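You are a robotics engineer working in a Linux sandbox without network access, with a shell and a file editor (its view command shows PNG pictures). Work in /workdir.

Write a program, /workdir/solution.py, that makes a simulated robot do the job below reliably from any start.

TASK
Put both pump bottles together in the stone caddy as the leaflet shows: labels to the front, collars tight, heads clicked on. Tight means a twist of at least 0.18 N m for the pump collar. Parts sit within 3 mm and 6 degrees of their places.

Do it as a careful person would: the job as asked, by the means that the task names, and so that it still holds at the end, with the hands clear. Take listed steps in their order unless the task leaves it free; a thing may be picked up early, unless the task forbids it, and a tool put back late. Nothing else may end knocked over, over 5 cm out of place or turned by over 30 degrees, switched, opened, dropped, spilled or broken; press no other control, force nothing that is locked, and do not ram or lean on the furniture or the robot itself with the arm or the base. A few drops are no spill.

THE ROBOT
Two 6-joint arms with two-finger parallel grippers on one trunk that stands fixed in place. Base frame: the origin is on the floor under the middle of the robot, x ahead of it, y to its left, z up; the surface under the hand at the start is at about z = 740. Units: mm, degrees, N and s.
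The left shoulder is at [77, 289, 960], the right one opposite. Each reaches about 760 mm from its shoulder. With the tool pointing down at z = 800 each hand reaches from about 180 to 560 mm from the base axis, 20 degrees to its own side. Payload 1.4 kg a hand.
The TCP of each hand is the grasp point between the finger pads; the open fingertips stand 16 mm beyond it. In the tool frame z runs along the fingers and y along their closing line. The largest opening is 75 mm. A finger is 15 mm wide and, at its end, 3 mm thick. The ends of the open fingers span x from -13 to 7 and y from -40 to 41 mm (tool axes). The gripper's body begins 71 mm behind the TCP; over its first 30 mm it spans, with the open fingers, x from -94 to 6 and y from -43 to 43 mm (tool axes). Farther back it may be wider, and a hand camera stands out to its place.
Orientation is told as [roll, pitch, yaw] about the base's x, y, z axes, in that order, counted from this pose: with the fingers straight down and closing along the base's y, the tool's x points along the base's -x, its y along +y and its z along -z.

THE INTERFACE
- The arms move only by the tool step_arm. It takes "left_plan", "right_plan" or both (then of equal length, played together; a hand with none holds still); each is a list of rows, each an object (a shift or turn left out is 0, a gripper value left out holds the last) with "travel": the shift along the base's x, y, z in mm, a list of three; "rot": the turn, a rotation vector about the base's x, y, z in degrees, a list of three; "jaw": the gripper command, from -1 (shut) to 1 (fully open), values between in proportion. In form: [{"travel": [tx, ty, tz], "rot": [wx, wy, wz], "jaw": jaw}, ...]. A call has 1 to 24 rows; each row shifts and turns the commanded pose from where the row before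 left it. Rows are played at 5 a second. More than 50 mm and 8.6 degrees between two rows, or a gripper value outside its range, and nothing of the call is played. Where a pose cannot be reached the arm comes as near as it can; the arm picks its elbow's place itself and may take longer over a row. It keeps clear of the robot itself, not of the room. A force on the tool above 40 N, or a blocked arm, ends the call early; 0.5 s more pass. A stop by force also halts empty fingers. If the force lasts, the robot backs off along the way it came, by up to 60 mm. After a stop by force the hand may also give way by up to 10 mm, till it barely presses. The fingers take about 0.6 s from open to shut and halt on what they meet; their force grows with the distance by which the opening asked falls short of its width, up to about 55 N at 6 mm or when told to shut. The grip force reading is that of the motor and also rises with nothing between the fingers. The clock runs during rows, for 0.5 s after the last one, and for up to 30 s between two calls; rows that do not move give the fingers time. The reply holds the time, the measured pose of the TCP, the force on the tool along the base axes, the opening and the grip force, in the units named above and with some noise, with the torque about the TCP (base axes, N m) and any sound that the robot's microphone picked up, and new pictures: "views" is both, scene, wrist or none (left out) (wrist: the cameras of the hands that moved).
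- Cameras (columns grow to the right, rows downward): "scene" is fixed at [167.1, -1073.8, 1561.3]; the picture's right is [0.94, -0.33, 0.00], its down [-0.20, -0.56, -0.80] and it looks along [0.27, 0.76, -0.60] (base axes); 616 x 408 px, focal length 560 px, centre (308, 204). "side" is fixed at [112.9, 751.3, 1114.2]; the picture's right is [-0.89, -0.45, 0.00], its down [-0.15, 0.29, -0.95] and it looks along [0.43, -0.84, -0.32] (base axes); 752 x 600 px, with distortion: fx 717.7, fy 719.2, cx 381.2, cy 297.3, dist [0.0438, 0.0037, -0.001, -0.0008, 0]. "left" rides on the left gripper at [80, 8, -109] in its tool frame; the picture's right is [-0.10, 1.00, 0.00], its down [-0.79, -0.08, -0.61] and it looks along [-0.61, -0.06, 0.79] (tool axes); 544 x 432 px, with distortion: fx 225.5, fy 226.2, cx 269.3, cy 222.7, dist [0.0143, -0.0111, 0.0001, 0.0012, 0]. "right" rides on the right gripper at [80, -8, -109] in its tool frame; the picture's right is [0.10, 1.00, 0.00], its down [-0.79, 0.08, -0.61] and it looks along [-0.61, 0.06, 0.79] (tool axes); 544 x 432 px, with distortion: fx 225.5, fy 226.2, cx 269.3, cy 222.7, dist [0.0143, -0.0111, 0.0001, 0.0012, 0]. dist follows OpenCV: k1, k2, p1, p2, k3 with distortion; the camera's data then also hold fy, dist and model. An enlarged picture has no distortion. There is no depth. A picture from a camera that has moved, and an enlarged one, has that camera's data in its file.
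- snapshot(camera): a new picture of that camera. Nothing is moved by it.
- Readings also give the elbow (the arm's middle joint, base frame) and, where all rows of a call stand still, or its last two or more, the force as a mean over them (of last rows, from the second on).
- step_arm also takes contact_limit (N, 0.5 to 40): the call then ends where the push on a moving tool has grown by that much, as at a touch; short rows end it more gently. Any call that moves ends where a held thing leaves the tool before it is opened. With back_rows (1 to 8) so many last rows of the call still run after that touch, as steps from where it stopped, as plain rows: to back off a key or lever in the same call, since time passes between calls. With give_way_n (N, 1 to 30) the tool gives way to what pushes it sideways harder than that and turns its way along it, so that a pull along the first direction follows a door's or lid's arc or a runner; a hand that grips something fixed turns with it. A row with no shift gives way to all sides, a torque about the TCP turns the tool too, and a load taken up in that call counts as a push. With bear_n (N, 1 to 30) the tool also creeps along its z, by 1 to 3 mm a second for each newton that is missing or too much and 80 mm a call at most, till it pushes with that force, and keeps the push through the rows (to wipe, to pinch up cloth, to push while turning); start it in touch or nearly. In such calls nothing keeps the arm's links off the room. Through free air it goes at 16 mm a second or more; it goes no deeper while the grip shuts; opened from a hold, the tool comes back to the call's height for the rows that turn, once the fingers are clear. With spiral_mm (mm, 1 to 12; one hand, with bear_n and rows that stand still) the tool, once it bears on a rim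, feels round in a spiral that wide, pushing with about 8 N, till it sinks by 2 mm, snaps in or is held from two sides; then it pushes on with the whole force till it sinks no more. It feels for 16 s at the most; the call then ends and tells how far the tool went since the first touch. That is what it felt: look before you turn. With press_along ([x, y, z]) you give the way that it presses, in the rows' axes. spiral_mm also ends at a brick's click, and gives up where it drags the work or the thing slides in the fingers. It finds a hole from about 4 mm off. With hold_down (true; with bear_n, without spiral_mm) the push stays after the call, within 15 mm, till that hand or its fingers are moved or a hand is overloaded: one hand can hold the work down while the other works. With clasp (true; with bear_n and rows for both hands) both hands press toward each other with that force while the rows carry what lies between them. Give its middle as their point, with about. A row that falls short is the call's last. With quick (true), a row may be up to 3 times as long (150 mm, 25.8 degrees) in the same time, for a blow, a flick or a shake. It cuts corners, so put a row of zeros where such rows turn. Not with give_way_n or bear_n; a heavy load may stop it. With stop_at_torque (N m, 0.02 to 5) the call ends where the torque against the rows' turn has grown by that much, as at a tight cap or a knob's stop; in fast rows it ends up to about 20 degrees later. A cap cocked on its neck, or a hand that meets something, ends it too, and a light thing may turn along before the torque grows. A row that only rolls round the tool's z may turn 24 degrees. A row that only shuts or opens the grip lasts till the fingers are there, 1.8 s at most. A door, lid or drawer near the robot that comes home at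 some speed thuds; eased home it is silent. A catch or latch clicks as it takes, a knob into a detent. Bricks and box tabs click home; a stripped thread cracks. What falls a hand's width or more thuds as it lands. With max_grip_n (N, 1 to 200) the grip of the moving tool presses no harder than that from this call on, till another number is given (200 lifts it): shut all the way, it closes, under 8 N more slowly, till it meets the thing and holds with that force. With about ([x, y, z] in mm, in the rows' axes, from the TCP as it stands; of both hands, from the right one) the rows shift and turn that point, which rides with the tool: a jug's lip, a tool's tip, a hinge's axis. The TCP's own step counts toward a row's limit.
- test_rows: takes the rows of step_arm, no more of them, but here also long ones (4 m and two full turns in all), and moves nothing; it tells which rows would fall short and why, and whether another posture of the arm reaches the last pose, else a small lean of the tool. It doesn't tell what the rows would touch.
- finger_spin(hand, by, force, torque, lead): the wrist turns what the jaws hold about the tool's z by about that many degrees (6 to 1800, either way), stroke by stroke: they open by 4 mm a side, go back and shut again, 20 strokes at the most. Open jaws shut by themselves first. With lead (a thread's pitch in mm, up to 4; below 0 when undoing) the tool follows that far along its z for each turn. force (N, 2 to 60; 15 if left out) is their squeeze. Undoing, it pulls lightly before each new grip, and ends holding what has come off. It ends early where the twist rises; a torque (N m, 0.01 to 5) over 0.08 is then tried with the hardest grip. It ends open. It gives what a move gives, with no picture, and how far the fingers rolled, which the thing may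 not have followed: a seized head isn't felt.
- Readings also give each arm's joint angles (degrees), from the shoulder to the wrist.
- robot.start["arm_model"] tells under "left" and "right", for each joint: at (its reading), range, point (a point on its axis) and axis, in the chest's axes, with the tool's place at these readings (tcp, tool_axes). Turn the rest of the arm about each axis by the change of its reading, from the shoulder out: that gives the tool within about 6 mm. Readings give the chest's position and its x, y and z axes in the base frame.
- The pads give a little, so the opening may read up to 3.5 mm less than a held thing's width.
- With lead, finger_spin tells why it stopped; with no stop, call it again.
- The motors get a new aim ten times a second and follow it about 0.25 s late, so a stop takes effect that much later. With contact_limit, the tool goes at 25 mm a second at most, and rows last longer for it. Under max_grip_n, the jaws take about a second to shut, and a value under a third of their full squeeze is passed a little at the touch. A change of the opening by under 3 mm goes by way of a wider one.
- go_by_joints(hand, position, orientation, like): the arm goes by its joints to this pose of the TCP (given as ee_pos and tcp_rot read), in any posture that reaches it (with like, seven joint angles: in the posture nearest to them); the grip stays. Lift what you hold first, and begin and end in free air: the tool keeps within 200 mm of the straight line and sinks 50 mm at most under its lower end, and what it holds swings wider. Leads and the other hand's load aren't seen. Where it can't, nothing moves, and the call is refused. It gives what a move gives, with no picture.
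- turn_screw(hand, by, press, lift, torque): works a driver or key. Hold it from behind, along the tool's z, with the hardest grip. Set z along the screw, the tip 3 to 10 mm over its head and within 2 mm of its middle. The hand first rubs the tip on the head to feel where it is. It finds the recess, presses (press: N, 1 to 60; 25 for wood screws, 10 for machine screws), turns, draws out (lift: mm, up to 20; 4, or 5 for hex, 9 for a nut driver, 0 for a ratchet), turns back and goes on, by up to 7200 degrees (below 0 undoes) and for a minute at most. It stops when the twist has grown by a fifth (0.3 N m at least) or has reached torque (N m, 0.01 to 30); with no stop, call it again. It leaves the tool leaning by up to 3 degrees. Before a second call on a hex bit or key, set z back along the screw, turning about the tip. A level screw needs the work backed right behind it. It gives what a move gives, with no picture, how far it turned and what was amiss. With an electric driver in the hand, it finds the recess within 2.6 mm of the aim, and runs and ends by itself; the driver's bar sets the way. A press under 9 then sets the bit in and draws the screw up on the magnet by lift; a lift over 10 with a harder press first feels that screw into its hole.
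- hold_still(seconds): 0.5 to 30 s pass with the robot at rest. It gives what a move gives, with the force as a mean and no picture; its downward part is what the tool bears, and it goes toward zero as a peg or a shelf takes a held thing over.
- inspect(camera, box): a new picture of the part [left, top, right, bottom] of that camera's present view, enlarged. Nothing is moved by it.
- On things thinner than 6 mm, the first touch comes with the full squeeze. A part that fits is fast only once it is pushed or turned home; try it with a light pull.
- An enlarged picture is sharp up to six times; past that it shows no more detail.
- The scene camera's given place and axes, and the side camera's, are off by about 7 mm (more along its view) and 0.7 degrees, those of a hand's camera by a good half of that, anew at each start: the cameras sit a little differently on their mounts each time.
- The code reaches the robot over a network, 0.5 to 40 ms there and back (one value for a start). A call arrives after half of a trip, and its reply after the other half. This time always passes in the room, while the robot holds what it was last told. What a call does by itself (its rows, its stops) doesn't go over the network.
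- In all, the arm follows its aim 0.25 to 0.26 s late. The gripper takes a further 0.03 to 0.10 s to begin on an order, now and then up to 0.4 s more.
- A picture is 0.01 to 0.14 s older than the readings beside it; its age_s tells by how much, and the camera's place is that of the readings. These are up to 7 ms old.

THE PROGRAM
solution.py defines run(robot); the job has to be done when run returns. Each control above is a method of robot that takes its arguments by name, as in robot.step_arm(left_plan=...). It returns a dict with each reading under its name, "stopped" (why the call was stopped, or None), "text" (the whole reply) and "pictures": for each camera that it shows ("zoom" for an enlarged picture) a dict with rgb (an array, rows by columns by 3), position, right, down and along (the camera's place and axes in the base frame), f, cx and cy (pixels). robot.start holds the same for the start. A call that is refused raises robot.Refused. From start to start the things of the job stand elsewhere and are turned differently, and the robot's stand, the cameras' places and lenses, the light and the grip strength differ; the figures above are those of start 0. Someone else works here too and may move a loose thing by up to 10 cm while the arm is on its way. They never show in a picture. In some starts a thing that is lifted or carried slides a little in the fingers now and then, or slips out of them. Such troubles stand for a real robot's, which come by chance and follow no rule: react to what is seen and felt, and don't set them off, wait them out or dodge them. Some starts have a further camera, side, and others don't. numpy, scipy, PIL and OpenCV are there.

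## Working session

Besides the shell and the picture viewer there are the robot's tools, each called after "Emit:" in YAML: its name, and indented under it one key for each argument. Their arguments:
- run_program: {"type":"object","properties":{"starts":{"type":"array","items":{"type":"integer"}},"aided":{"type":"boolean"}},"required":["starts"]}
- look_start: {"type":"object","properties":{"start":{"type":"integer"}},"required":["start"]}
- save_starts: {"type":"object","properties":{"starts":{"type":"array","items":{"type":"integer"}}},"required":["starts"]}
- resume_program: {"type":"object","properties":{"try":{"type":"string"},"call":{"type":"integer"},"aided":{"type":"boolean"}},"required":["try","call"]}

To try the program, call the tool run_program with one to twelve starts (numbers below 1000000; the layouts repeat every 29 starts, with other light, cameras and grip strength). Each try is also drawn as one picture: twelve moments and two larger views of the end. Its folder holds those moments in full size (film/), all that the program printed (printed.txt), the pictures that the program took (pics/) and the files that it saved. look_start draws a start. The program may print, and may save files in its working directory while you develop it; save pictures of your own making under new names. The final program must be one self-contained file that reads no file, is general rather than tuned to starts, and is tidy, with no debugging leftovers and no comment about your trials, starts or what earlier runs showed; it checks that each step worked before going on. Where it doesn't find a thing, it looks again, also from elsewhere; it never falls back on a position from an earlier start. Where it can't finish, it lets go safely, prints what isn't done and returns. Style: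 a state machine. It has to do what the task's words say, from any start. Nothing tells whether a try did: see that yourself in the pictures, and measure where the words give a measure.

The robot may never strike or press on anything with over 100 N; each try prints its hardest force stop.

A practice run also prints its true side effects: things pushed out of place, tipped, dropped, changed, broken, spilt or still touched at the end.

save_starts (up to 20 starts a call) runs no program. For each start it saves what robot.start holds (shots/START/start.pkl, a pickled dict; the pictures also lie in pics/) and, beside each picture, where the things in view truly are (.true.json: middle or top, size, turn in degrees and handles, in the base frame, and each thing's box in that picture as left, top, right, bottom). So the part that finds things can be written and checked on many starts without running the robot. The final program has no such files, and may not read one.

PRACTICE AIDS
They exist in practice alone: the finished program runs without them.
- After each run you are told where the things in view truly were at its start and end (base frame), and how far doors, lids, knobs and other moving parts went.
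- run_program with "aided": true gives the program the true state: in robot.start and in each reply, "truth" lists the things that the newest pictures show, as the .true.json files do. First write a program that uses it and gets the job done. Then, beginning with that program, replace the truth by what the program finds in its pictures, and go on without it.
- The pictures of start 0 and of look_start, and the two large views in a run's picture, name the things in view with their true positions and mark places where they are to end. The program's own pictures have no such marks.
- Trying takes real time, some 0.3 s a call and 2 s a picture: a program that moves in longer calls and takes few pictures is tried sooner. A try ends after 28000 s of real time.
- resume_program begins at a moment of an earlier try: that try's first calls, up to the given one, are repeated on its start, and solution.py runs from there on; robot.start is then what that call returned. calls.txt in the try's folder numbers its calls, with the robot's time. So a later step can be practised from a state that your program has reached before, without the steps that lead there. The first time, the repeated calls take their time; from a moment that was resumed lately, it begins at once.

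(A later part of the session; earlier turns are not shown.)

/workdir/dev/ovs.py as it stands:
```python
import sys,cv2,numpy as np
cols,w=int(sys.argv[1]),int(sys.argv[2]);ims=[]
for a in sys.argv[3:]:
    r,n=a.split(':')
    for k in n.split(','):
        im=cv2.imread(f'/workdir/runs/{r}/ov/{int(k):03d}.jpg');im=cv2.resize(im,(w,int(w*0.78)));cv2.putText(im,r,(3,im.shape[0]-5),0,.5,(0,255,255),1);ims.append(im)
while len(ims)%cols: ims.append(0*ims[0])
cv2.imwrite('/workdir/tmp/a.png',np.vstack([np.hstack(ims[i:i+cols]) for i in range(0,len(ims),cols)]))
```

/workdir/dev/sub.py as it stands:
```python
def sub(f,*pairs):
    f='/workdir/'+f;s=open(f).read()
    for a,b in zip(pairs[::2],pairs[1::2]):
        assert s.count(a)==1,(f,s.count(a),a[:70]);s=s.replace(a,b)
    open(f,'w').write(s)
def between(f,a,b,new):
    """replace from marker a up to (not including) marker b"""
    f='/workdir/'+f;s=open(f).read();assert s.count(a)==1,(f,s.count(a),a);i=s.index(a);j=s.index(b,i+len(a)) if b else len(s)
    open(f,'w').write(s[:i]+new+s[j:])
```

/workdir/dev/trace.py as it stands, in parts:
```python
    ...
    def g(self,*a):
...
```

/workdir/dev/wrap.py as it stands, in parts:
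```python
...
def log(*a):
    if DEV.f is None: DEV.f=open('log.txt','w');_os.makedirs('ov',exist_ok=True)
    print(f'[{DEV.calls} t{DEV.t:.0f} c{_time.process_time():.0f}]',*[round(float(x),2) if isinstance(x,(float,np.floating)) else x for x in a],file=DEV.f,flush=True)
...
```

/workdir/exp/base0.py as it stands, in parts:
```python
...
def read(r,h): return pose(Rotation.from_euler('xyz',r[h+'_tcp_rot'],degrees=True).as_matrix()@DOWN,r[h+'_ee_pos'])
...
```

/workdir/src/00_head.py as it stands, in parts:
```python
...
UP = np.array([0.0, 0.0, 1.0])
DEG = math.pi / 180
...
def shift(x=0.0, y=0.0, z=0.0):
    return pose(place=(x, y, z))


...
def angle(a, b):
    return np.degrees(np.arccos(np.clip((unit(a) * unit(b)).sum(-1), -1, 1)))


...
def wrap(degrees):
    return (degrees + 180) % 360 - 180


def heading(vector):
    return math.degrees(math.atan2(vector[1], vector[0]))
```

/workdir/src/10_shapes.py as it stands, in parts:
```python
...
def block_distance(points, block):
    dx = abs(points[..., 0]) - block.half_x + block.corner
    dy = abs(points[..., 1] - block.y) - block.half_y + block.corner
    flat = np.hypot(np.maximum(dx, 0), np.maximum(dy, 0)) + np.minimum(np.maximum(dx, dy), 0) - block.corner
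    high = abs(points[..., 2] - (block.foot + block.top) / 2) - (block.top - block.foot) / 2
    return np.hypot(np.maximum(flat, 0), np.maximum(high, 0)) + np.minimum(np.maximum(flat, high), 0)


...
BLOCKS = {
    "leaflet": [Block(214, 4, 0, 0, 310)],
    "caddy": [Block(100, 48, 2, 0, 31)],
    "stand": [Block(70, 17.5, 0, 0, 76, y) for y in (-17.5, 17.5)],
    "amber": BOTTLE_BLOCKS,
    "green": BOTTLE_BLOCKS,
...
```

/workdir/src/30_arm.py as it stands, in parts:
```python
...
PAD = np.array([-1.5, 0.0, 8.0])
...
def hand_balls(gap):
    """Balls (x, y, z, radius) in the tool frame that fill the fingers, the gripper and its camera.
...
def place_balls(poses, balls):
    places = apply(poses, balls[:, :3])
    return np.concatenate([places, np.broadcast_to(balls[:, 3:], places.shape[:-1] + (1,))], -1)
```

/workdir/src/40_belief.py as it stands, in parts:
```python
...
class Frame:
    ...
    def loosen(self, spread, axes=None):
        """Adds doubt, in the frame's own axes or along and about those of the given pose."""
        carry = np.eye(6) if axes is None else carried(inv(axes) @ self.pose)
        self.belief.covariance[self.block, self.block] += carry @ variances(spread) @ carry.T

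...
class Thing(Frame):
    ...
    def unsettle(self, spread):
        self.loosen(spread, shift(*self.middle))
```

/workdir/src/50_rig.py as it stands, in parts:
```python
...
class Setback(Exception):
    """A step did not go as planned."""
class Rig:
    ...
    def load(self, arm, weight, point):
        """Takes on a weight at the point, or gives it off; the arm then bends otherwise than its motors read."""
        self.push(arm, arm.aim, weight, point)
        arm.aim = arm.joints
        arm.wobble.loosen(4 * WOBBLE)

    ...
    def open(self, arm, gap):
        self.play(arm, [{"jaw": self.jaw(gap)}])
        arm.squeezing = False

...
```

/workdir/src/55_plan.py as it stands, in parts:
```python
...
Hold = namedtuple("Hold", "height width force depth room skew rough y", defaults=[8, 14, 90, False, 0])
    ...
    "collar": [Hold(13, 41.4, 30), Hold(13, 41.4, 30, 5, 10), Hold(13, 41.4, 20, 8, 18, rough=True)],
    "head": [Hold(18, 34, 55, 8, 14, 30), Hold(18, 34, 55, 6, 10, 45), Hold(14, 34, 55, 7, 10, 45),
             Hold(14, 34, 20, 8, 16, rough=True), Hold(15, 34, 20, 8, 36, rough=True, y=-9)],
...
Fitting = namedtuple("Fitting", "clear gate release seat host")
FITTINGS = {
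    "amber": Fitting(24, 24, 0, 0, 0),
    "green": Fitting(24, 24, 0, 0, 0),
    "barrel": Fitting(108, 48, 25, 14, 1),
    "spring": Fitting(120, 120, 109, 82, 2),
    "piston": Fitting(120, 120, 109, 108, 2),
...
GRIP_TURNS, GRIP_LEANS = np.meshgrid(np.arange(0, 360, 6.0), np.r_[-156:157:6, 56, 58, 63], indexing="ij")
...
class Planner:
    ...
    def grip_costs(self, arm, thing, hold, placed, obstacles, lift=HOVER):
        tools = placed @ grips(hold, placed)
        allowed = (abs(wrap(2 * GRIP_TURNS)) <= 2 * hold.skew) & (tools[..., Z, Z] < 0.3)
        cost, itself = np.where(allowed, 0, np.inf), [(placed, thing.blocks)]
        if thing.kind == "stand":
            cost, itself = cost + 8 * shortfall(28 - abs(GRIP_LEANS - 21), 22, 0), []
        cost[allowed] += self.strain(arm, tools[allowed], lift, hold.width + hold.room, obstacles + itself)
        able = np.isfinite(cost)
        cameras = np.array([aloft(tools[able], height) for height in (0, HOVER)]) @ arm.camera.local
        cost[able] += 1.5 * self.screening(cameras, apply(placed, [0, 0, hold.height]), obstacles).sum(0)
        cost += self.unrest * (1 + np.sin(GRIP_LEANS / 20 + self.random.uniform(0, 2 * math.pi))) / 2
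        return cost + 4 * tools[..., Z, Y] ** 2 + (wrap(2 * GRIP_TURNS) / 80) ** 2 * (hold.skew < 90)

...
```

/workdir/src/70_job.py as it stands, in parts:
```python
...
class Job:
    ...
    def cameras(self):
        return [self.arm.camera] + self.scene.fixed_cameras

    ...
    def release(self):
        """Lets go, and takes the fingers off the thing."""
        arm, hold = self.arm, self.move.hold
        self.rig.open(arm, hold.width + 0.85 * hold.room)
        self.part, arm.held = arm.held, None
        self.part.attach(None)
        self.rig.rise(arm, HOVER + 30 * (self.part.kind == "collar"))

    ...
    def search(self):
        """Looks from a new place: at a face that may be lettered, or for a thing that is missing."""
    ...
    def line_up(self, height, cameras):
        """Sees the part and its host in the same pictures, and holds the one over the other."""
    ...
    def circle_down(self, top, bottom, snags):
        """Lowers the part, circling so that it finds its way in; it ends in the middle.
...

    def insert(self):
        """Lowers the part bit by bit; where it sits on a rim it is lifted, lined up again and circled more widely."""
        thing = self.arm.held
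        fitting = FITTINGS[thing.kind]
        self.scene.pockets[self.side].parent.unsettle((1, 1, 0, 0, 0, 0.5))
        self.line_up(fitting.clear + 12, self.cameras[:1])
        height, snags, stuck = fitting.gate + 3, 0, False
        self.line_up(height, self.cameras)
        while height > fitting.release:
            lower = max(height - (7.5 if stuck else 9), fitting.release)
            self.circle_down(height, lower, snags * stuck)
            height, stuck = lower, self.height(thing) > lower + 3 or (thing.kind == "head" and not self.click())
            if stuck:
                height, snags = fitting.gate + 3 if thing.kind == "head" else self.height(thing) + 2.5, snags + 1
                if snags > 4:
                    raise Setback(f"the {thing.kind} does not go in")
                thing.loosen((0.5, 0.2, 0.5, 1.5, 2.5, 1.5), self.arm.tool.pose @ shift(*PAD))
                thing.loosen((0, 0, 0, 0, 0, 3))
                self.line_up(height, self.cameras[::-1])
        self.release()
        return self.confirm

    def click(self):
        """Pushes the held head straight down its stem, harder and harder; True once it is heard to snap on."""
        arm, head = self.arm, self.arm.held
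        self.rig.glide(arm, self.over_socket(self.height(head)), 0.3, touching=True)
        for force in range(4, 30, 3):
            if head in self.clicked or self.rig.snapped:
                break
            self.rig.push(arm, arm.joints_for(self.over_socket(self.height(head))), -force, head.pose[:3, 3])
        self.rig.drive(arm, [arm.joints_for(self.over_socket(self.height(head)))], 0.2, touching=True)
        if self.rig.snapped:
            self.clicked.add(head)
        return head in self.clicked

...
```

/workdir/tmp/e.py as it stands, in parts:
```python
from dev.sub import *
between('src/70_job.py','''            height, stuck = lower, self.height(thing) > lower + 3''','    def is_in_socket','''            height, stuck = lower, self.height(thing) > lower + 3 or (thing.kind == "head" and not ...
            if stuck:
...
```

View /workdir/tmp/a.png

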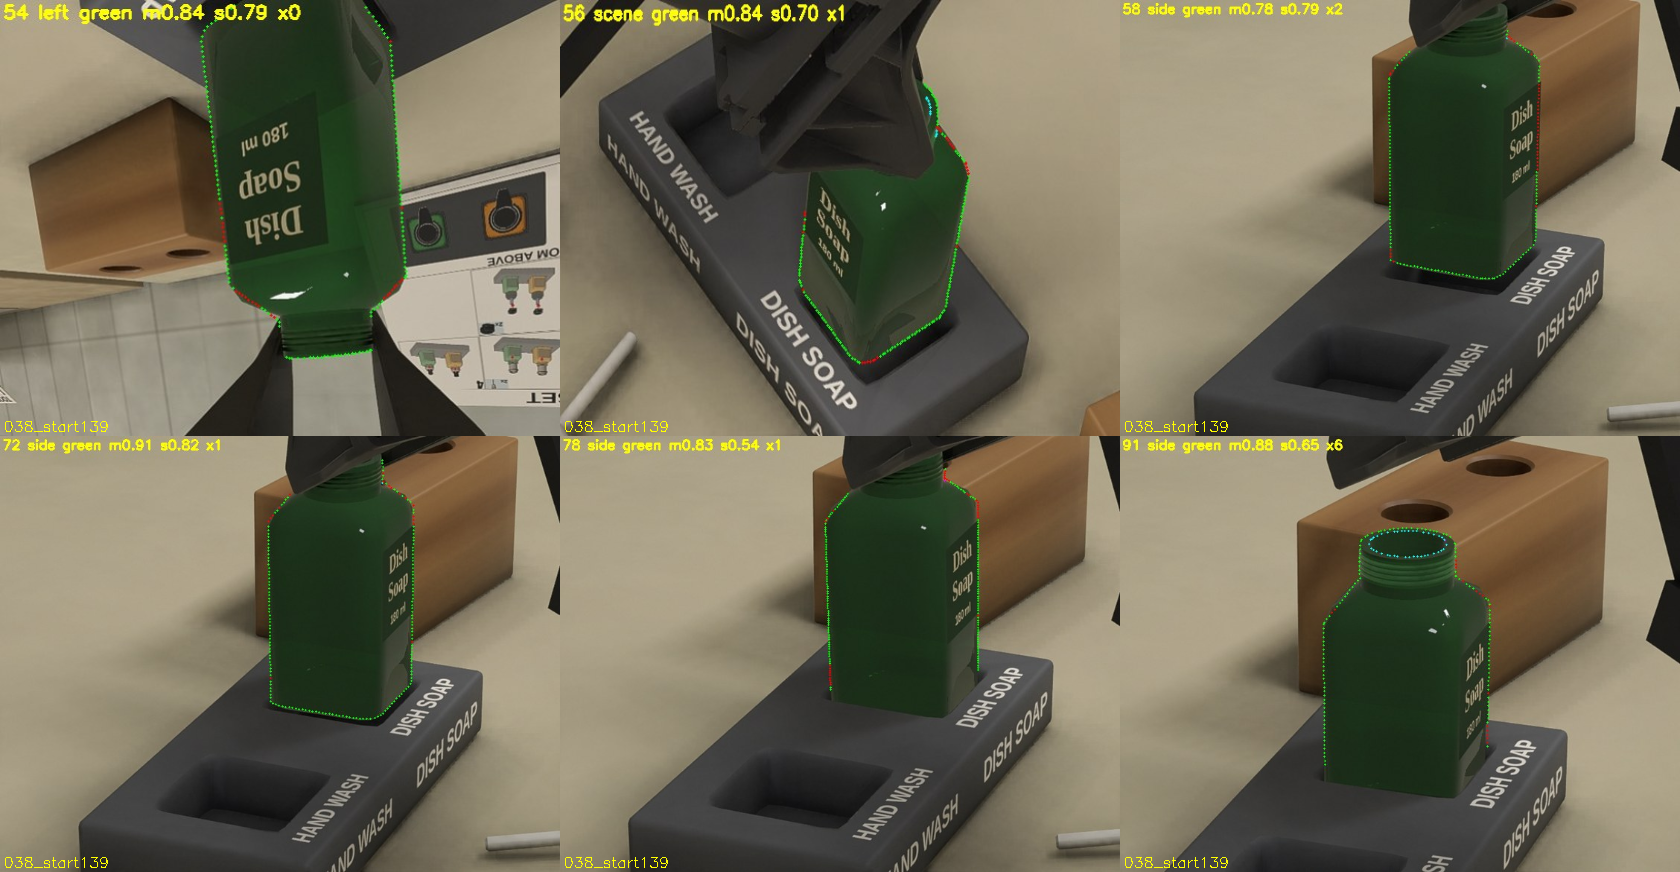

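```bash
cd /workdir && grep -n "SETBACK" runs/038_start131/log.txt runs/038_start134/log.txt | cut -c1-150; n=$(grep "SETBACK grasp" runs/038_start131/log.txt | head -1 | sed 's/\[\([0-9]*\).*/\1/'); W=170 dev/R 038_start131 $((n-14)) $((n+50)) "rows|head|MOVE|SETBACK" | grep -v "LETTERS\|blob" | cut -c1-170 | head -70
```

```text
runs/038_start131/log.txt:1125:[514 t590 c94] SETBACK approach the collar is not where it was
runs/038_start131/log.txt:1400:[664 t792 c104] SETBACK grasp the fingers did not close on the head
runs/038_start131/log.txt:1441:[691 t807 c106] SETBACK grasp the fingers did not close on the head
runs/038_start134/log.txt:681:[332 t365 c66] SETBACK insert the spring does not go in
[650 t778 c103] fit 479 right head m0.95 s1.00 x5 step [ 0.2 -0. 0.8 3.1 0.4 -1.9] scale 7.2
[650 t778 c103] fit 480 scene head m0.84 s0.55 x4 step [ 2.4 -0.5 -1. 1.6 -0.2 -2.4] scale 2.9
[650 t778 c103] fit 481 side head m0.99 s1.00 x5 step [ 2.2 -1.2 0.6 2.9 0.5 -1.8] scale 3.8
[650 t778 c103] fit 482 right head m0.95 s1.00 x5 step [ 0.2 -0. 0.8 3.1 0.4 -1.9] scale 7.2
[650 t778 c103] head at [ 576.9 -212.6 906.2] tilt 2.4 yaw -81.3
[650 t778 c103] fit 483 scene head m0.88 s0.56 x1 step [ 0.8 -0.6 -0.2 0. -0.1 0.1] scale 2.9
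[650 t778 c103] head at [ 576.4 -212.9 906.4] tilt 2.4 yaw -81.2
[650 t778 c103] fit 484 side head m0.99 s1.00 x3 step [ 1.8 -0.8 -0.2 0.3 0.2 -0.2] scale 3.8
[650 t778 c103] head at [ 576.6 -213.4 905.8] tilt 2.5 yaw -81.3
[650 t778 c103] SEAT head [ 0.6 -0. 144.9 2.8 0.3 -2.1] tilt 2.83 True
[650 t778 c103] MOVE head amber left hold 1 cost 4.02 final True lean 54.0 from [509. 201. 752.] to [ 569. -110.] pick [ -3. 38. 125. -30. 26. 22.]
[651 t782 c103] right 10 rows [-349.6 -120.9 59.4] -> [ 236.9 -327.8 1007.5] F [1.8 0.2 1.2] T [-0.02, 0.0, -0.01] gap 46.6 0.1 
[652 t784 c103] left 10 rows [ 275.6 -113.7 -195.2] -> [510.1 214.7 806. ] F [-0.4 0. 3.1] T [0.04, 0.07, 0.02] gap 44.1 0.0 
[653 t784 c103] fit 485 left head m1.00 s1.00 x5 step [ 3.2 -6. -6.3 0. -0.5 0. ] scale 5.8
[653 t784 c103] head at [508.4 201.2 752.2] tilt 0.1 yaw -105.1
[654 t785 c103] left 3 rows [ -6. -1. -18.2] -> [504.5 214.3 787.4] F [-0.2 0.4 1.6] T [0.02, 0.03, 0.01] gap 44.1 0.0 
[655 t785 c104] fit 486 left head m1.00 s1.00 x0 step [-0.1 0.1 0.2 0.1 -0.1 0. ] scale 9.5
[655 t785 c104] head at [508.4 201.2 752.2] tilt 0.1 yaw -105.1
[656 t786 c104] left 1 rows [-0. 0.2 -7.6] -> [503.1 214.7 779.8] F [0.2 0.4 0.9] T [0.03, 0.06, 0.05] gap 44.1 0.1 
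[657 t787 c104] left 1 rows [ 0.5 -0. 0.2] -> [505.2 215.3 779.5] F [-3.8 0.8 2.2] T [0.01, -0.02, 0.03] gap 44.1 0.0 
[658 t788 c104] left 1 rows [-0.3 -0.3 0.3] -> [505.9 214.4 780. ] F [-2. -1. 1.] T [-0.02, -0.01, 0.03] gap 44.1 0.1 
[659 t788 c104] left 1 rows [-0.6 0.1 0.1] -> [504.7 213.9 780. ] F [ 3. 0. -3.4] T [0.0, 0.01, -0.04] gap 44.1 0.1 
[660 t789 c104] left 3 rows [ -0.3 0.2 -17. ] -> [503.4 214. 763.9] F [ 0.5 -0.4 1.7] T [0.01, 0.02, -0.03] gap 44.1 0.0 
[661 t789 c104] fit 487 left head m0.99 s0.87 x0 step [-0.2 0.2 0.1 0.1 -0. 0.1] scale 9.4
[661 t789 c104] head at [508.5 201.2 752.2] tilt 0.1 yaw -105.0
[662 t790 c104] left 1 rows [ 0.6 0.4 -3.2] -> [504.5 214.1 760.2] F [-2.2 0.4 1.3] T [-0.03, 0.01, 0.03] gap 44.1 0.1 
[663 t791 c104] left 1 rows [0 0 0] {'max_grip_n': 55} -> [505.9 213.7 761.3] F [1.3 0.2 0.1] T [0.03, 0.0, -0.02] gap 16.4 55.0 
[664 t792 c104] left 1 rows [0 0 0] -> [505.7 213.5 760.8] F [-1.3 1. -0.1] T [-0.07, 0.0, 0.01] gap 43.3 0.0 
[664 t792 c104] SETBACK grasp the fingers did not close on the head
[666 t793 c104] left 1 rows [0 0 0] -> [505.7 213.6 760.9] F [-0.6 1.2 1.7] T [0.03, -0.01, -0.01] gap 43.3 0.1 
[667 t795 c104] left 4 rows [ 0.2 0.3 40.2] -> [507. 213.7 801. ] F [ 2. 0. -2.9] T [-0.01, -0.1, -0.04] gap 43.3 0.2 
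[676 t795 c105] MOVE head amber left hold 1 cost 4.32 final True lean 54.0 from [509. 201. 752.] to [ 569. -109.] pick [ -3. 38. 126. -32. 26. 22.]
[677 t797 c105] left 1 rows [-2.4 1.3 -0.5] -> [504. 214.5 799.8] F [ 4.4 0.8 -2.7] T [0.02, 0.1, -0.03] gap 43.3 0.1 
[678 t797 c105] fit 491 left head m0.63 s1.00 x17 step [ 1.9 17.5 0.3 0.1 0.1 -2.7] scale 6.4
[678 t797 c106] fit 492 left head m1.00 s1.00 x17 step [-7.9 15.7 0.4 0.1 0.1 5.7] scale 6.4
[678 t797 c106] head at [527.1 199.8 752.2] tilt 0.0 yaw -131.9
[678 t797 c106] MOVE head amber left hold 1 cost 4.26 final True lean 54.0 from [527. 200. 752.] to [ 569. -109.] pick [ 1. 46. 103. 4. 47. 53.]
[679 t799 c106] left 5 rows [19.3 -4.1 0.2] -> [523.4 211.3 800.3] F [-1.6 -0.1 2.1] T [-0.01, 0.11, 0.06] gap 43.3 0.1 
[680 t799 c106] fit 493 left head m0.99 s1.00 x9 step [-5.5 3.3 -1.5 -0.1 0.4 0.5] scale 7.9
[680 t799 c106] head at [531.4 199.9 752.2] tilt 0.1 yaw -131.5
[681 t800 c106] left 2 rows [ 6. 0.7 -13.5] -> [529.4 211.4 787.7] F [-2. 0.3 1.4] T [0.0, 0.03, -0.04] gap 43.3 0.1 
[682 t800 c106] fit 494 left head m1.00 s1.00 x1 step [-0.1 0.1 0.4 -0.1 0. 0.1] scale 9.7
[682 t800 c106] head at [531.5 199.9 752.2] tilt 0.1 yaw -131.4
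[683 t801 c106] left 2 rows [ 0. 0. -7.9] -> [529.7 210.5 779.8] F [ 2.4 -0.7 -0.4] T [-0.04, 0.06, -0.04] gap 43.3 0.1 
[684 t802 c106] left 1 rows [-0.1 0.4 -0.2] -> [528.4 211.4 778.9] F [ 1.4 -0.3 -1. ] T [-0.04, -0.01, -0.02] gap 43.3 0.1 
[685 t802 c106] left 1 rows [0.4 0.1 0.2] -> [529.2 211. 779.2] F [-1.7 -0.9 0.7] T [-0.03, 0.0, -0.01] gap 43.3 0.0 
[686 t804 c106] left 3 rows [ -0. 0.1 -17. ] -> [528.1 211.1 764.3] F [0.8 0.7 0.7] T [-0.01, 0.03, -0.03] gap 43.3 0.0 
[687 t804 c106] fit 495 left head m1.00 s0.88 x1 step [ 0.5 0.6 0.1 -0. -0. -0.5] scale 9.4
[687 t804 c106] head at [531.5 199.7 752.2] tilt 0.1 yaw -131.7
[688 t804 c106] left 1 rows [ 0.5 -0.3 -3.7] -> [529.2 211.3 760.5] F [-0.2 -0.3 1.6] T [-0.02, 0.06, 0.0] gap 43.3 0.2 
[689 t805 c106] left 1 rows [ 0.1 -0.1 -0.4] -> [529.2 210.6 759.6] F [ 0.1 -1. 1.9] T [-0.02, 0.01, 0.01] gap 43.3 0.1 
[690 t806 c106] left 1 rows [0 0 0] {'max_grip_n': 55} -> [529.4 211.2 759.9] F [1.2 0.4 0.3] T [0.0, 0.05, 0.02] gap 16.2 55.1 
[691 t807 c106] left 1 rows [0 0 0] -> [528.4 211.5 759. ] F [ 1.3 -1.3 0.2] T [0.01, 0.0, -0.03] gap 44.5 0.1 
[691 t807 c106] SETBACK grasp the fingers did not close on the head
[693 t808 c106] left 1 rows [0 0 0] -> [528.4 211.5 759. ] F [ 0.4 -0.2 -0.4] T [0.01, 0.0, 0.0] gap 44.5 0.0 
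[694 t810 c106] left 4 rows [ 0.4 0.3 40. ] -> [527.2 212.5 798. ] F [-0.5 -0.9 -1.6] T [-0.02, -0.01, -0.01] gap 44.5 0.0 
[704 t810 c108] MOVE head amber left hold 1 cost 4.0 final True lean 54.0 from [530. 199. 752.] to [ 569. -109.] pick [ 1. 47. 102. 4. 46. 53.]
[705 t812 c108] left 1 rows [ 2.6 -1.5 1.4] -> [531. 209.7 801.5] F [-4.8 -0.2 1.1] T [0.03, -0.04, -0.03] gap 44.5 0.1 
[706 t812 c108] fit 499 left head m0.66 s1.00 x18 step [ 3.6 17.6 0.1 0. 0. -7.7] scale 6.4
[706 t812 c109] fit 500 left head m1.00 s1.00 x17 step [-6.8 16.7 0.1 0. 0. -0.1] scale 6.4
[706 t812 c109] head at [545.7 188. 752.2] tilt 0.1 yaw -165.8
[706 t812 c109] MOVE head amber left hold 1 cost 4.49 final True lean 54.0 from [546. 188. 752.] to [ 569. -109.] pick [ 0. 69. 55. 63. 52. 96.]
[707 t815 c109] left 5 rows [ 13.9 -14. -0.3] -> [545. 196.5 800.6] F [-8.3 -0.9 1. ] T [0.09, -0.01, 0.03] gap 44.5 0.0 
[708 t815 c109] fit 501 left head m0.68 s1.00 x2 step [-2.3 2.3 0.3 -0. 0. 0.6] scale 7.7
[708 t815 c110] fit 502 left head m1.00 s1.00 x2 step [-1.8 2.7 0.2 -0.2 0. 0.2] scale 7.7
[708 t815 c110] head at [545.3 186. 752.2] tilt 0.1 yaw -155.7
[709 t818 c110] left 5 rows [ 0.4 -1.4 -12.5] -> [546.3 195. 787.9] F [ 4.8 1.2 -2.3] T [-0.01, 0.01, -0.03] gap 44.5 0.0 
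[710 t818 c110] fit 503 left head m0.99 s1.00 x3 step [-1.3 0.6 0.6 -0.1 0. -0.1] scale 9.5
[710 t818 c110] head at [546.3 186.2 752.2] tilt 0.1 yaw -155.8
[711 t818 c110] left 1 rows [ 0.5 0.2 -7.6] -> [547.3 194. 781.6] F [-3.5 -0.3 0.8] T [-0.02, 0.03, 0.0] gap 44.5 0.0 
```

```bash
cd /workdir && python dev/ovs.py 3 560 038_start131:486,487,492,494,495,500; W=170 dev/R 038_start131 712 735 "rows|head|MOVE|SETBACK" | grep -v "LETTERS\|blob" | cut -c1-170 | head -24; grep -n "head" src/10_shapes.py
```

```text
[712 t819 c110] left 1 rows [-0.5 0.5 -0.6] -> [547. 195.8 780.6] F [-3.5 -1.4 0.4] T [0.01, -0.04, 0.01] gap 44.5 0.0 
[713 t820 c110] left 1 rows [-0.4 -0.2 -0.2] -> [546.1 195.6 780. ] F [ 0.6 -0.2 -0.4] T [0.01, 0.03, -0.01] gap 44.5 0.1 
[714 t821 c110] left 3 rows [ -0.2 -0.2 -16.9] -> [546.7 194.6 763.5] F [-2.2 0. -0.4] T [-0.05, 0.01, -0.01] gap 44.5 0.1 
[715 t821 c110] fit 504 left head m0.99 s0.73 x0 step [ 0. 0.2 -0.1 -0. -0. -0.2] scale 9.8
[715 t821 c110] head at [546.3 186.1 752.2] tilt 0.1 yaw -155.9
[716 t822 c110] left 1 rows [-0.3 0.1 -3.3] -> [545.8 195.5 759.2] F [-6.2 -1.7 2.1] T [0.03, -0.02, 0.01] gap 44.5 0.0 
[717 t823 c110] left 1 rows [0 0 0] {'max_grip_n': 55} -> [545.3 195.2 758.7] F [3. 0.2 0.8] T [0.02, 0.0, -0.01] gap 31.1 54.8 
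[718 t825 c110] left 4 rows [-0.2 0.1 39. ] -> [544.9 194.2 796.4] F [ 0.5 -0.4 -1.6] T [-0.03, -0.07, -0.01] gap 31.1 55.0 
[719 t825 c110] fit 505 left head m0.81 s0.38 x1 step [-0.9 1.2 0.6 0.4 0.4 -1.6] scale 9.0
[719 t825 c110] head at [547. 185.1 790. ] tilt 0.4 yaw -157.5
[720 t830 c110] left 24 rows [ 8.9 -289.8 151.6] -> [552.3 -92.1 949. ] F [ 6.7 -6.5 0.7] T [0.04, 0.07, -0.05] gap 31.1 55.0 
[721 t830 c110] fit 506 left head m0.87 s0.59 x8 step [-2.5 2.2 -0. 0.2 0.2 3.5] scale 9.5
[721 t830 c110] head at [ 559.6 -102.4 937.9] tilt 0.8 yaw -78.3
[722 t831 c110] left 2 rows [-2.8 -6.3 -5.6] -> [551. -98.6 943.8] F [ 1.9 -1.6 1. ] T [0.04, 0.02, 0.05] gap 31.1 54.4 
[723 t831 c110] fit 509 left head m0.98 s0.59 x1 step [-0.2 0.1 -0. -0.3 0.1 0.3] scale 4.6
[723 t831 c110] head at [ 560.1 -106.5 931.2] tilt 0.2 yaw -79.7
[724 t832 c110] left 1 rows [-2.5 -4.4 -1.7] -> [ 548. -104.9 941.3] F [ 3. -3.4 1.1] T [0.05, 0.01, -0.03] gap 31.1 54.7 
[725 t833 c110] left 1 rows [ 0. 0.2 -5.9] -> [ 547.6 -104.2 934.4] F [-1.9 2.6 -0.3] T [0.0, 0.03, -0.04] gap 31.1 54.6 
[726 t833 c111] fit 513 left head m0.94 s0.61 x0 step [-0.1 0. -0. 0. -0. 0. ] scale 6.3
[726 t833 c111] head at [ 557. -111.1 921.8] tilt 0.3 yaw -79.9
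[727 t833 c111] fit 517 scene head m0.99 s0.14 x7 step [-1.8 2.5 0.9 -0.5 -0.1 0.1] scale 3.1
[728 t833 c111] fit 521 side head m0.98 s0.60 x7 step [ 3.1 0.8 -0.4 -0.8 0.1 -1.4] scale 3.6
[728 t833 c111] head at [ 559.5 -111. 920.9] tilt 1.0 yaw -81.1
[729 t834 c111] left 1 rows [-3.1 -0.5 -1.8] -> [ 543.9 -106.2 932.1] F [ 3.8 -4.7 1.2] T [0.04, 0.05, -0.05] gap 31.1 54.1 
105:    """The pump head. Seen at a grazing angle its glossy top mirrors the room, and has no outline to go by."""
185:    "head": Head(),
199:    "head": [UPRIGHT, (0, -0.477, -0.878), (0.833, -0.338, -0.438), (-0.833, -0.338, -0.438),
202:ROLL_STEPS = {"amber": 90, "green": 90, "head": 360}
239:    "head": [post(17, 0, 25), Block(8, 13, 4, 14, 24, -25)],
```

View /workdir/tmp/a.png

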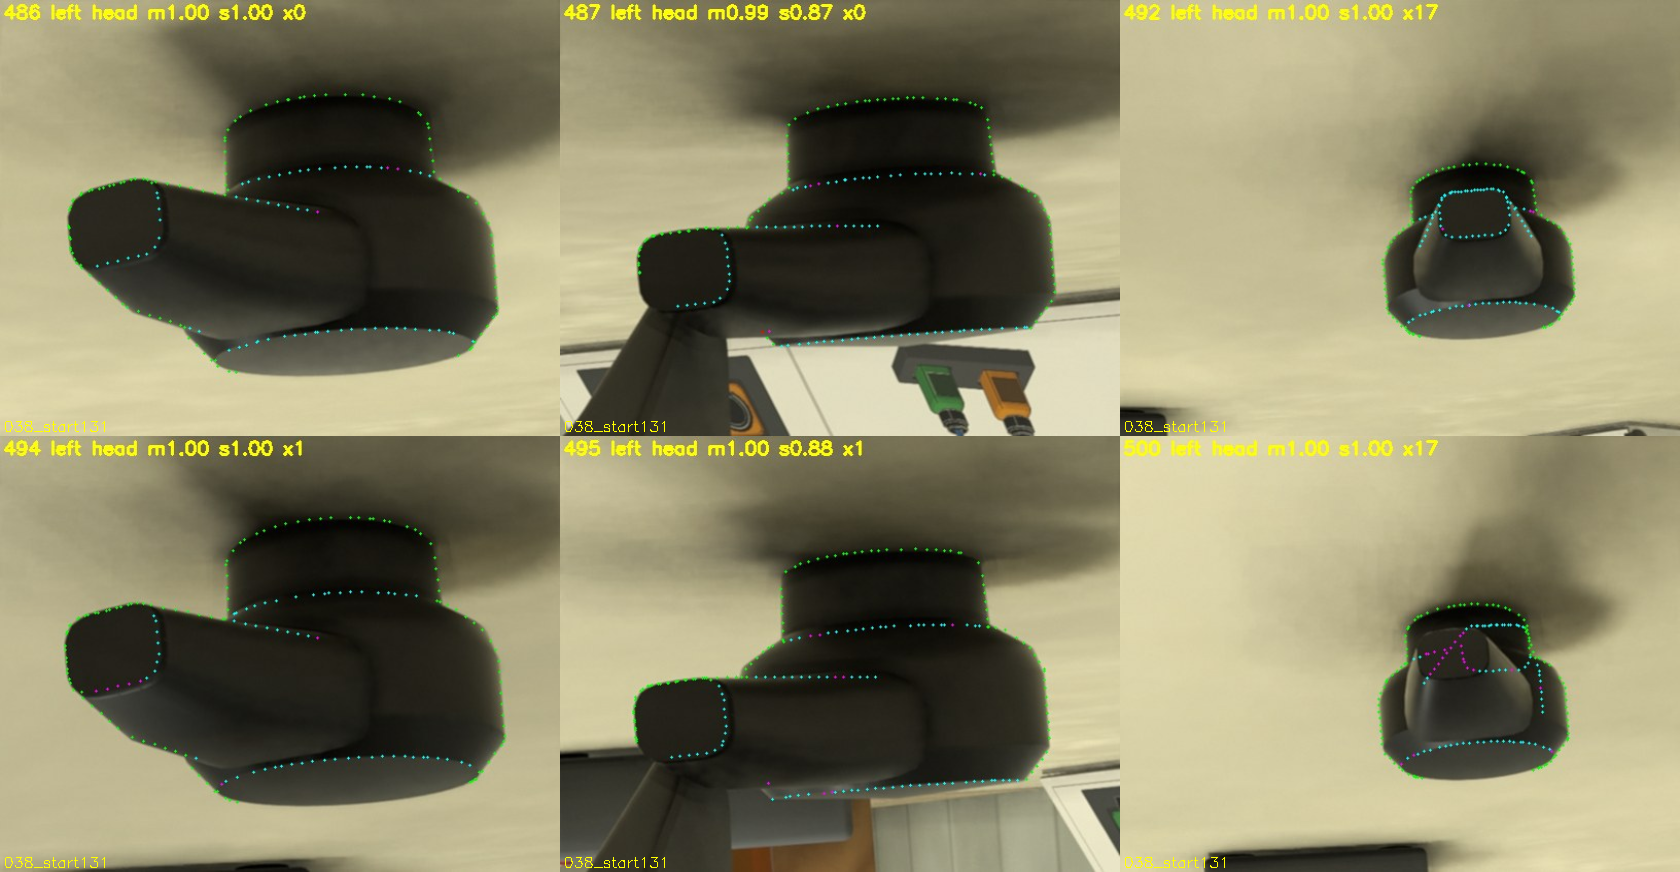

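```bash
cd /workdir && export OMP_NUM_THREADS=1 OPENBLAS_NUM_THREADS=1; cat > tmp/s.py <<'E'
from dev.lib import *
from dev.ld import *
import glob,re
rows=[]
for d in sorted(sum([glob.glob(f'runs/{r}_*') for r in ('031','034','037','038')],[])):
    L=open(d+'/log.txt').read().split('\n');kind=None
    for i,l in enumerate(L):
        m=re.search(r'MOVE (\w+) \w+ \w+ hold (\d)',l)
        if m: kind,h=m[1],m[2]
        if '== grasp' in l and kind=='head':
            n=l[1:].split()[0]
            j=load(d[5:]+f'/st/{n}_grasp.pkl');g=j.move.grip
            c=place_balls(g,hand_balls(34));intr=(block_distance(c[:,:3],BLOCKS['head'][-1])-c[:,3]).min()
            nx=next(x for x in L[i:] if 'fit' in x or 'SETBACK' in x)
            rows.append((round(intr,1),d[5:],h,'lean',int(angle(g[:3,2],-UP)),'skew',int(wrap(2*heading(g[:3,1]))/2),nx.split('] ',1)[1][-62:]))
rows.sort();print(len(rows))
for r in rows[:16]: print(*r)
E
python -m tmp.s
```

```text
122
-1.4 031_start38 0 lean 54 skew -29  m0.99 s0.58 x6 step [ 0.1  1.2  0.7 -0.9  0.  -7.6] scale 8.8
-1.4 031_start44 0 lean 54 skew -29  m0.99 s0.67 x4 step [ 0.   0.7  0.5  0.9 -0.6 -6.9] scale 8.9
-1.4 034_start73 0 lean 54 skew -29  m0.95 s0.76 x0 step [-0.4  0.9  0.7  0.5  0.4 -0.4] scale 8.6
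0.7 038_start138 0 lean 36 skew -29  m0.98 s0.78 x2 step [-0.3 -0.2 -0.1  1.  -0.9 -4.8] scale 8.2
1.6 031_start50 0 lean 48 skew 24  m1.00 s0.63 x4 step [-0.8  1.4  3.3  0.7  0.5 -0.6] scale 9.0
1.6 038_start137 0 lean 48 skew 24 m1.00 s0.56 x11 step [-0.6  1.2  5.6  0.3  0.3 -0.9] scale 9.1
1.7 034_start102 1 lean 54 skew -23  m1.00 s0.73 x0 step [-0.2  0.8  0.5  0.2  0.   0.3] scale 8.8
1.7 037_start125 1 lean 54 skew -23  m0.99 s0.54 x0 step [ 1.1  0.3  0.5  0.  -0.3  0.2] scale 9.0
1.7 038_start131 1 lean 54 skew -23 SETBACK grasp the fingers did not close on the head
1.7 038_start131 1 lean 54 skew -23 SETBACK grasp the fingers did not close on the head
1.9 031_start43 0 lean 24 skew 30  m1.00 s0.63 x0 step [ 0.  -0.3  0.2 -0.5  0.4  1.2] scale 6.9
1.9 038_start130 0 lean 24 skew 30  m0.98 s0.67 x0 step [ 0.  -0.3 -0.1  0.1 -0.3  2.6] scale 6.9
2.4 037_start120 0 lean 48 skew 30  m1.00 s0.51 x2 step [ 0.6 -1.   1.8  0.1 -0.1 -0.5] scale 8.5
3.4 031_start35 0 lean 48 skew 18  m1.00 s0.51 x1 step [-0.5  0.9  1.6  0.4 -0.   0.3] scale 9.7
3.4 031_start44 0 lean 48 skew 18  m1.00 s0.58 x0 step [-0.4  0.3  0.5  0.1  0.2  0. ] scale 9.6
3.4 031_start45 0 lean 48 skew 18 t head m1.00 s0.51 x0 step [0.6 0.7 0.5 0.3 0.1 0.5] scale 9.8
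```

```bash
cd /workdir && W=150 dev/R 038_start134 284 334 "rows|spring|MOVE|SETBACK" | grep -v "LETTERS\|blob\| 1 rows" | cut -c1-150 | head -70
```

```text
[284 t304 c61] left 3 rows [ 1.3 2.4 -13.1] -> [ 466.8 -102.4 804.4] F [-6.5 4.6 0.6] T [-0.02, -0.06, 0.1] gap 30.4 0.1 
[285 t305 c61] left 3 rows [ -0.1 -0.4 -25.8] -> [ 465.5 -102.6 778.4] F [0.7 0.5 0.8] T [0.01, 0.04, 0.01] gap 30.4 0.0 
[286 t305 c61] fit 183 left spring m0.92 s1.00 x1 step [ 0.3 0.1 -0.2 -0. 0.2 -3.2] scale 9.6
[286 t305 c61] spring at [471.5 -94.6 752.9] tilt 0.2 yaw 54.6
[287 t306 c61] left 3 rows [ 0.8 0.4 -4.1] -> [ 467. -102.7 773.5] F [-4.2 2.2 0.7] T [0.03, -0.04, 0.04] gap 30.4 0.1 
[289 t310 c61] left 4 rows [-0.1 0.3 38.8] -> [ 465.8 -102.4 809.5] F [-0.7 0.3 -1.6] T [-0.01, -0.06, -0.01] gap 16.6 11.5 
[290 t310 c62] fit 184 left spring m0.95 s0.89 x3 step [-0.9 -0.4 0.8 -0. 0.4 -7.6] scale 8.7
[290 t310 c62] spring at [470.4 -95. 790.7] tilt 0.7 yaw 47.0
[290 t310 c62] MOVE spring amber left hold 0 cost 0.63 final True lean 41.85 from [470. -95. 791.] to [604. 42.] pick [-38. 57. 65. 29. 32. 46.]
[291 t314 c62] left 15 rows [130.3 132.9 111.9] -> [596.2 29.5 923.8] F [ 5.9 -3.8 0.6] T [0.08, 0.05, -0.05] gap 16.6 11.7 
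[292 t314 c62] fit 185 left spring m0.93 s0.91 x0 step [-0. -0.1 -0.1 0. -0.1 -2.3] scale 8.9
[292 t314 c62] spring at [602.8 40.2 900.8] tilt 0.4 yaw 123.3
[293 t315 c62] left 2 rows [ 0.9 0.4 -3.8] -> [596.8 30.3 919.7] F [-8.2 5.8 -1. ] T [-0.03, -0.01, -0.05] gap 16.6 11.2 
[294 t315 c63] fit 188 left spring m0.85 s0.90 x0 step [ 0.2 0.2 0. -0. 0.1 -1.5] scale 6.0
[294 t315 c63] spring at [604. 40.8 897.1] tilt 0.3 yaw 124.2
[298 t318 c63] fit 191 left spring m0.81 s0.91 x0 step [-0.1 -0.1 -0. 0. -0.1 -0.6] scale 7.6
[298 t318 c63] spring at [603.1 42.8 887.2] tilt 0.5 yaw 125.2
[299 t318 c63] fit 194 scene spring m0.00 s0.01 x0 step [0. 0. 0. 0. 0. 0.] scale 2.8
[304 t325 c64] left 12 rows [-0.2 0.3 -8.9] -> [596. 30.6 897.7] F [ 1.2 -1.2 0.8] T [0.0, 0.04, -0.02] gap 16.6 11.4 
[305 t328 c64] left 12 rows [-0.1 -0.1 -5. ] -> [598.6 29.2 896.7] F [-0.6 -0.8 2.2] T [-0.01, 0.02, 0.02] gap 16.6 11.5 
[306 t328 c64] left 2 rows [0.1 0.2 9.5] -> [596.7 30.2 901.4] F [-0.6 -0.2 -0.7] T [-0.02, -0.07, 0.03] gap 16.6 11.6 
[307 t328 c64] fit 197 scene spring m0.00 s0.00 x0 step [0. 0. 0. 0. 0. 0.] scale 2.7
[308 t328 c64] fit 200 left spring m0.89 s0.67 x0 step [-0.3 -0.2 -0.1 0.2 -0. 0.2] scale 8.6
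[308 t328 c64] spring at [604.8 41.4 878.1] tilt 0.3 yaw 126.0
[312 t337 c64] left 24 rows [ 0.1 0.1 -6.3] -> [597.4 29.2 896.6] F [-2.4 1.3 0.5] T [-0.03, -0.07, -0.01] gap 16.6 11.8 
[313 t338 c64] left 2 rows [0.1 0.2 8.8] -> [595.9 30. 902.8] F [ 7.9 -4.3 -0.5] T [-0.04, -0.05, 0.01] gap 16.6 11.7 
[314 t338 c64] fit 203 scene spring m0.00 s0.00 x0 step [0. 0. 0. 0. 0. 0.] scale 2.7
[315 t338 c65] fit 206 left spring m0.90 s0.70 x0 step [-0.3 -0.4 -0.1 -0.2 0. -0. ] scale 8.4
[315 t338 c65] spring at [604.5 41.2 878.6] tilt 0.2 yaw 125.4
[319 t346 c65] left 24 rows [-0.1 -0.2 -5.8] -> [597.6 29.4 896.6] F [ 3.5 -2.7 1.7] T [-0.01, 0.04, -0.04] gap 16.6 11.8 
[320 t347 c65] left 2 rows [0.2 0.2 8.5] -> [596.2 30.6 901.6] F [-1.8 1.3 -3.4] T [-0.04, -0.08, -0.02] gap 16.6 11.5 
[321 t347 c65] fit 209 left spring m0.90 s0.63 x0 step [-0.2 -0.2 -0.1 -0.1 0. 0.6] scale 8.6
[321 t347 c65] spring at [604.7 41.5 877.7] tilt 0.1 yaw 126.2
[324 t354 c65] left 24 rows [-0.3 -0.3 -5.9] -> [597.7 28.7 897.2] F [ 8.1 -4.4 2.1] T [-0.03, 0.08, -0.06] gap 16.6 11.6 
[325 t355 c65] left 2 rows [0.1 0.2 8.8] -> [596.3 30.9 902.8] F [ 4.8 -2.9 -0.8] T [0.04, 0.02, 0.01] gap 16.6 11.4 
[326 t355 c66] fit 212 scene spring m0.00 s0.00 x0 step [0. 0. 0. 0. 0. 0.] scale 2.7
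[327 t355 c66] fit 215 left spring m0.88 s0.65 x0 step [ 0.1 -0.1 0. -0.2 -0.1 -0.2] scale 8.5
[327 t355 c66] spring at [604.1 41.8 877.8] tilt 0.7 yaw 125.3
[332 t365 c66] left 24 rows [ 0.1 -0.1 -5.3] -> [598.2 30.1 897. ] F [ 3.6 -2. 3.4] T [0.0, 0.07, 0.01] gap 16.6 11.4 
[332 t365 c66] SETBACK insert the spring does not go in
```

```bash
cd /workdir && export OMP_NUM_THREADS=1 OPENBLAS_NUM_THREADS=1; cat > tmp/s.py <<'E'
from dev.sub import *
between('src/70_job.py','    def insert(self):','    def click(self):','''    def insert(self):
        """Lowers the part bit by bit; where it sits on a rim it is lifted, lined up again and circled more widely."""
        thing, caddy = self.arm.held, self.scene.pockets[self.side].parent
        fitting = FITTINGS[thing.kind]
        caddy.unsettle((1, 1, 0, 0, 0, 0.5))
        self.line_up(fitting.clear + 12, self.cameras[:1])
        height, snags = fitting.gate + 3, 0
        self.line_up(height, self.cameras)
        for _ in range(12):
            lower = max(height - (7.5 if snags else 9), fitting.release)
            last = lower == fitting.release
            self.circle_down(height, lower, snags)
            caddy.unsettle((snags, snags, 0, 0, 0, snags / 2))
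            if self.height(thing) < lower + 3 + last * min(snags, 2) and (thing.kind != "head" or self.click()):
                if last:
                    self.release()
                    return self.confirm
                height, snags = lower, 0
            elif snags < 4:
                height, snags = fitting.gate + 3 if thing.kind == "head" else self.height(thing) + 2.5, snags + 1
                thing.loosen((0.5, 0.2, 0.5, 1.5, 2.5, 1.5), self.arm.tool.pose @ shift(*PAD))
                thing.loosen((0, 0, 0, 0, 0, 3))
                self.line_up(height, self.cameras[::-1])
            else:
                break
        raise Setback(f"the {thing.kind} does not go in")

''')
sub('src/55_plan.py','Hold(18, 34, 55, 6, 10, 45)','Hold(18, 34, 55, 8, 10, 45)',
'"spring": Fitting(120, 120, 109, 82, 2)','"spring": Fitting(120, 120, 110, 82, 2)',
'''        cost += self.unrest * (1 + np.sin(GRIP_LEANS / 20 + self.random.uniform(0, 2 * math.pi))) / 2
''','''        for waves in (GRIP_LEANS / 20, 4 * GRIP_TURNS * DEG):
            cost += self.unrest * (1 + np.sin(waves + self.random.uniform(0, 2 * math.pi))) / 2
''')
E
python -m tmp.s; cat dev/sub.py | tail -8; sed -n '/def insert/,/def click/p' src/70_job.py | tail -5; grep -n unrest src/*.py
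```

```text
    f='/workdir/'+f;s=open(f).read()
    for a,b in zip(pairs[::2],pairs[1::2]):
        assert s.count(a)==1,(f,s.count(a),a[:70]);s=s.replace(a,b)
    open(f,'w').write(s)
def between(f,a,b,new):
    """replace from marker a up to (not including) marker b"""
    f='/workdir/'+f;s=open(f).read();assert s.count(a)==1,(f,s.count(a),a);i=s.index(a);j=s.index(b,i+len(a)) if b else len(s)
    open(f,'w').write(s[:i]+new+s[j:])
            else:
                break
        raise Setback(f"the {thing.kind} does not go in")

    def click(self):
src/55_plan.py:89:        self.table, self.unrest = None, 0.0
src/55_plan.py:124:            cost += self.unrest * (1 + np.sin(waves + self.random.uniform(0, 2 * math.pi))) / 2
src/70_job.py:35:                self.planner.unrest += 0.5
src/70_job.py:72:        self.patience, self.planner.unrest = PATIENCE, 0.0
src/70_job.py:516:        self.move = self.move._replace(goal=None, final=self.move.final and ready and self.planner.unrest < 1.5)
```

```bash
cd /workdir && dev/B; python dev/lint.py | tail -1
```

```text
2737 lines
lines 2627 >120: 0 >130: 0 max 120
```

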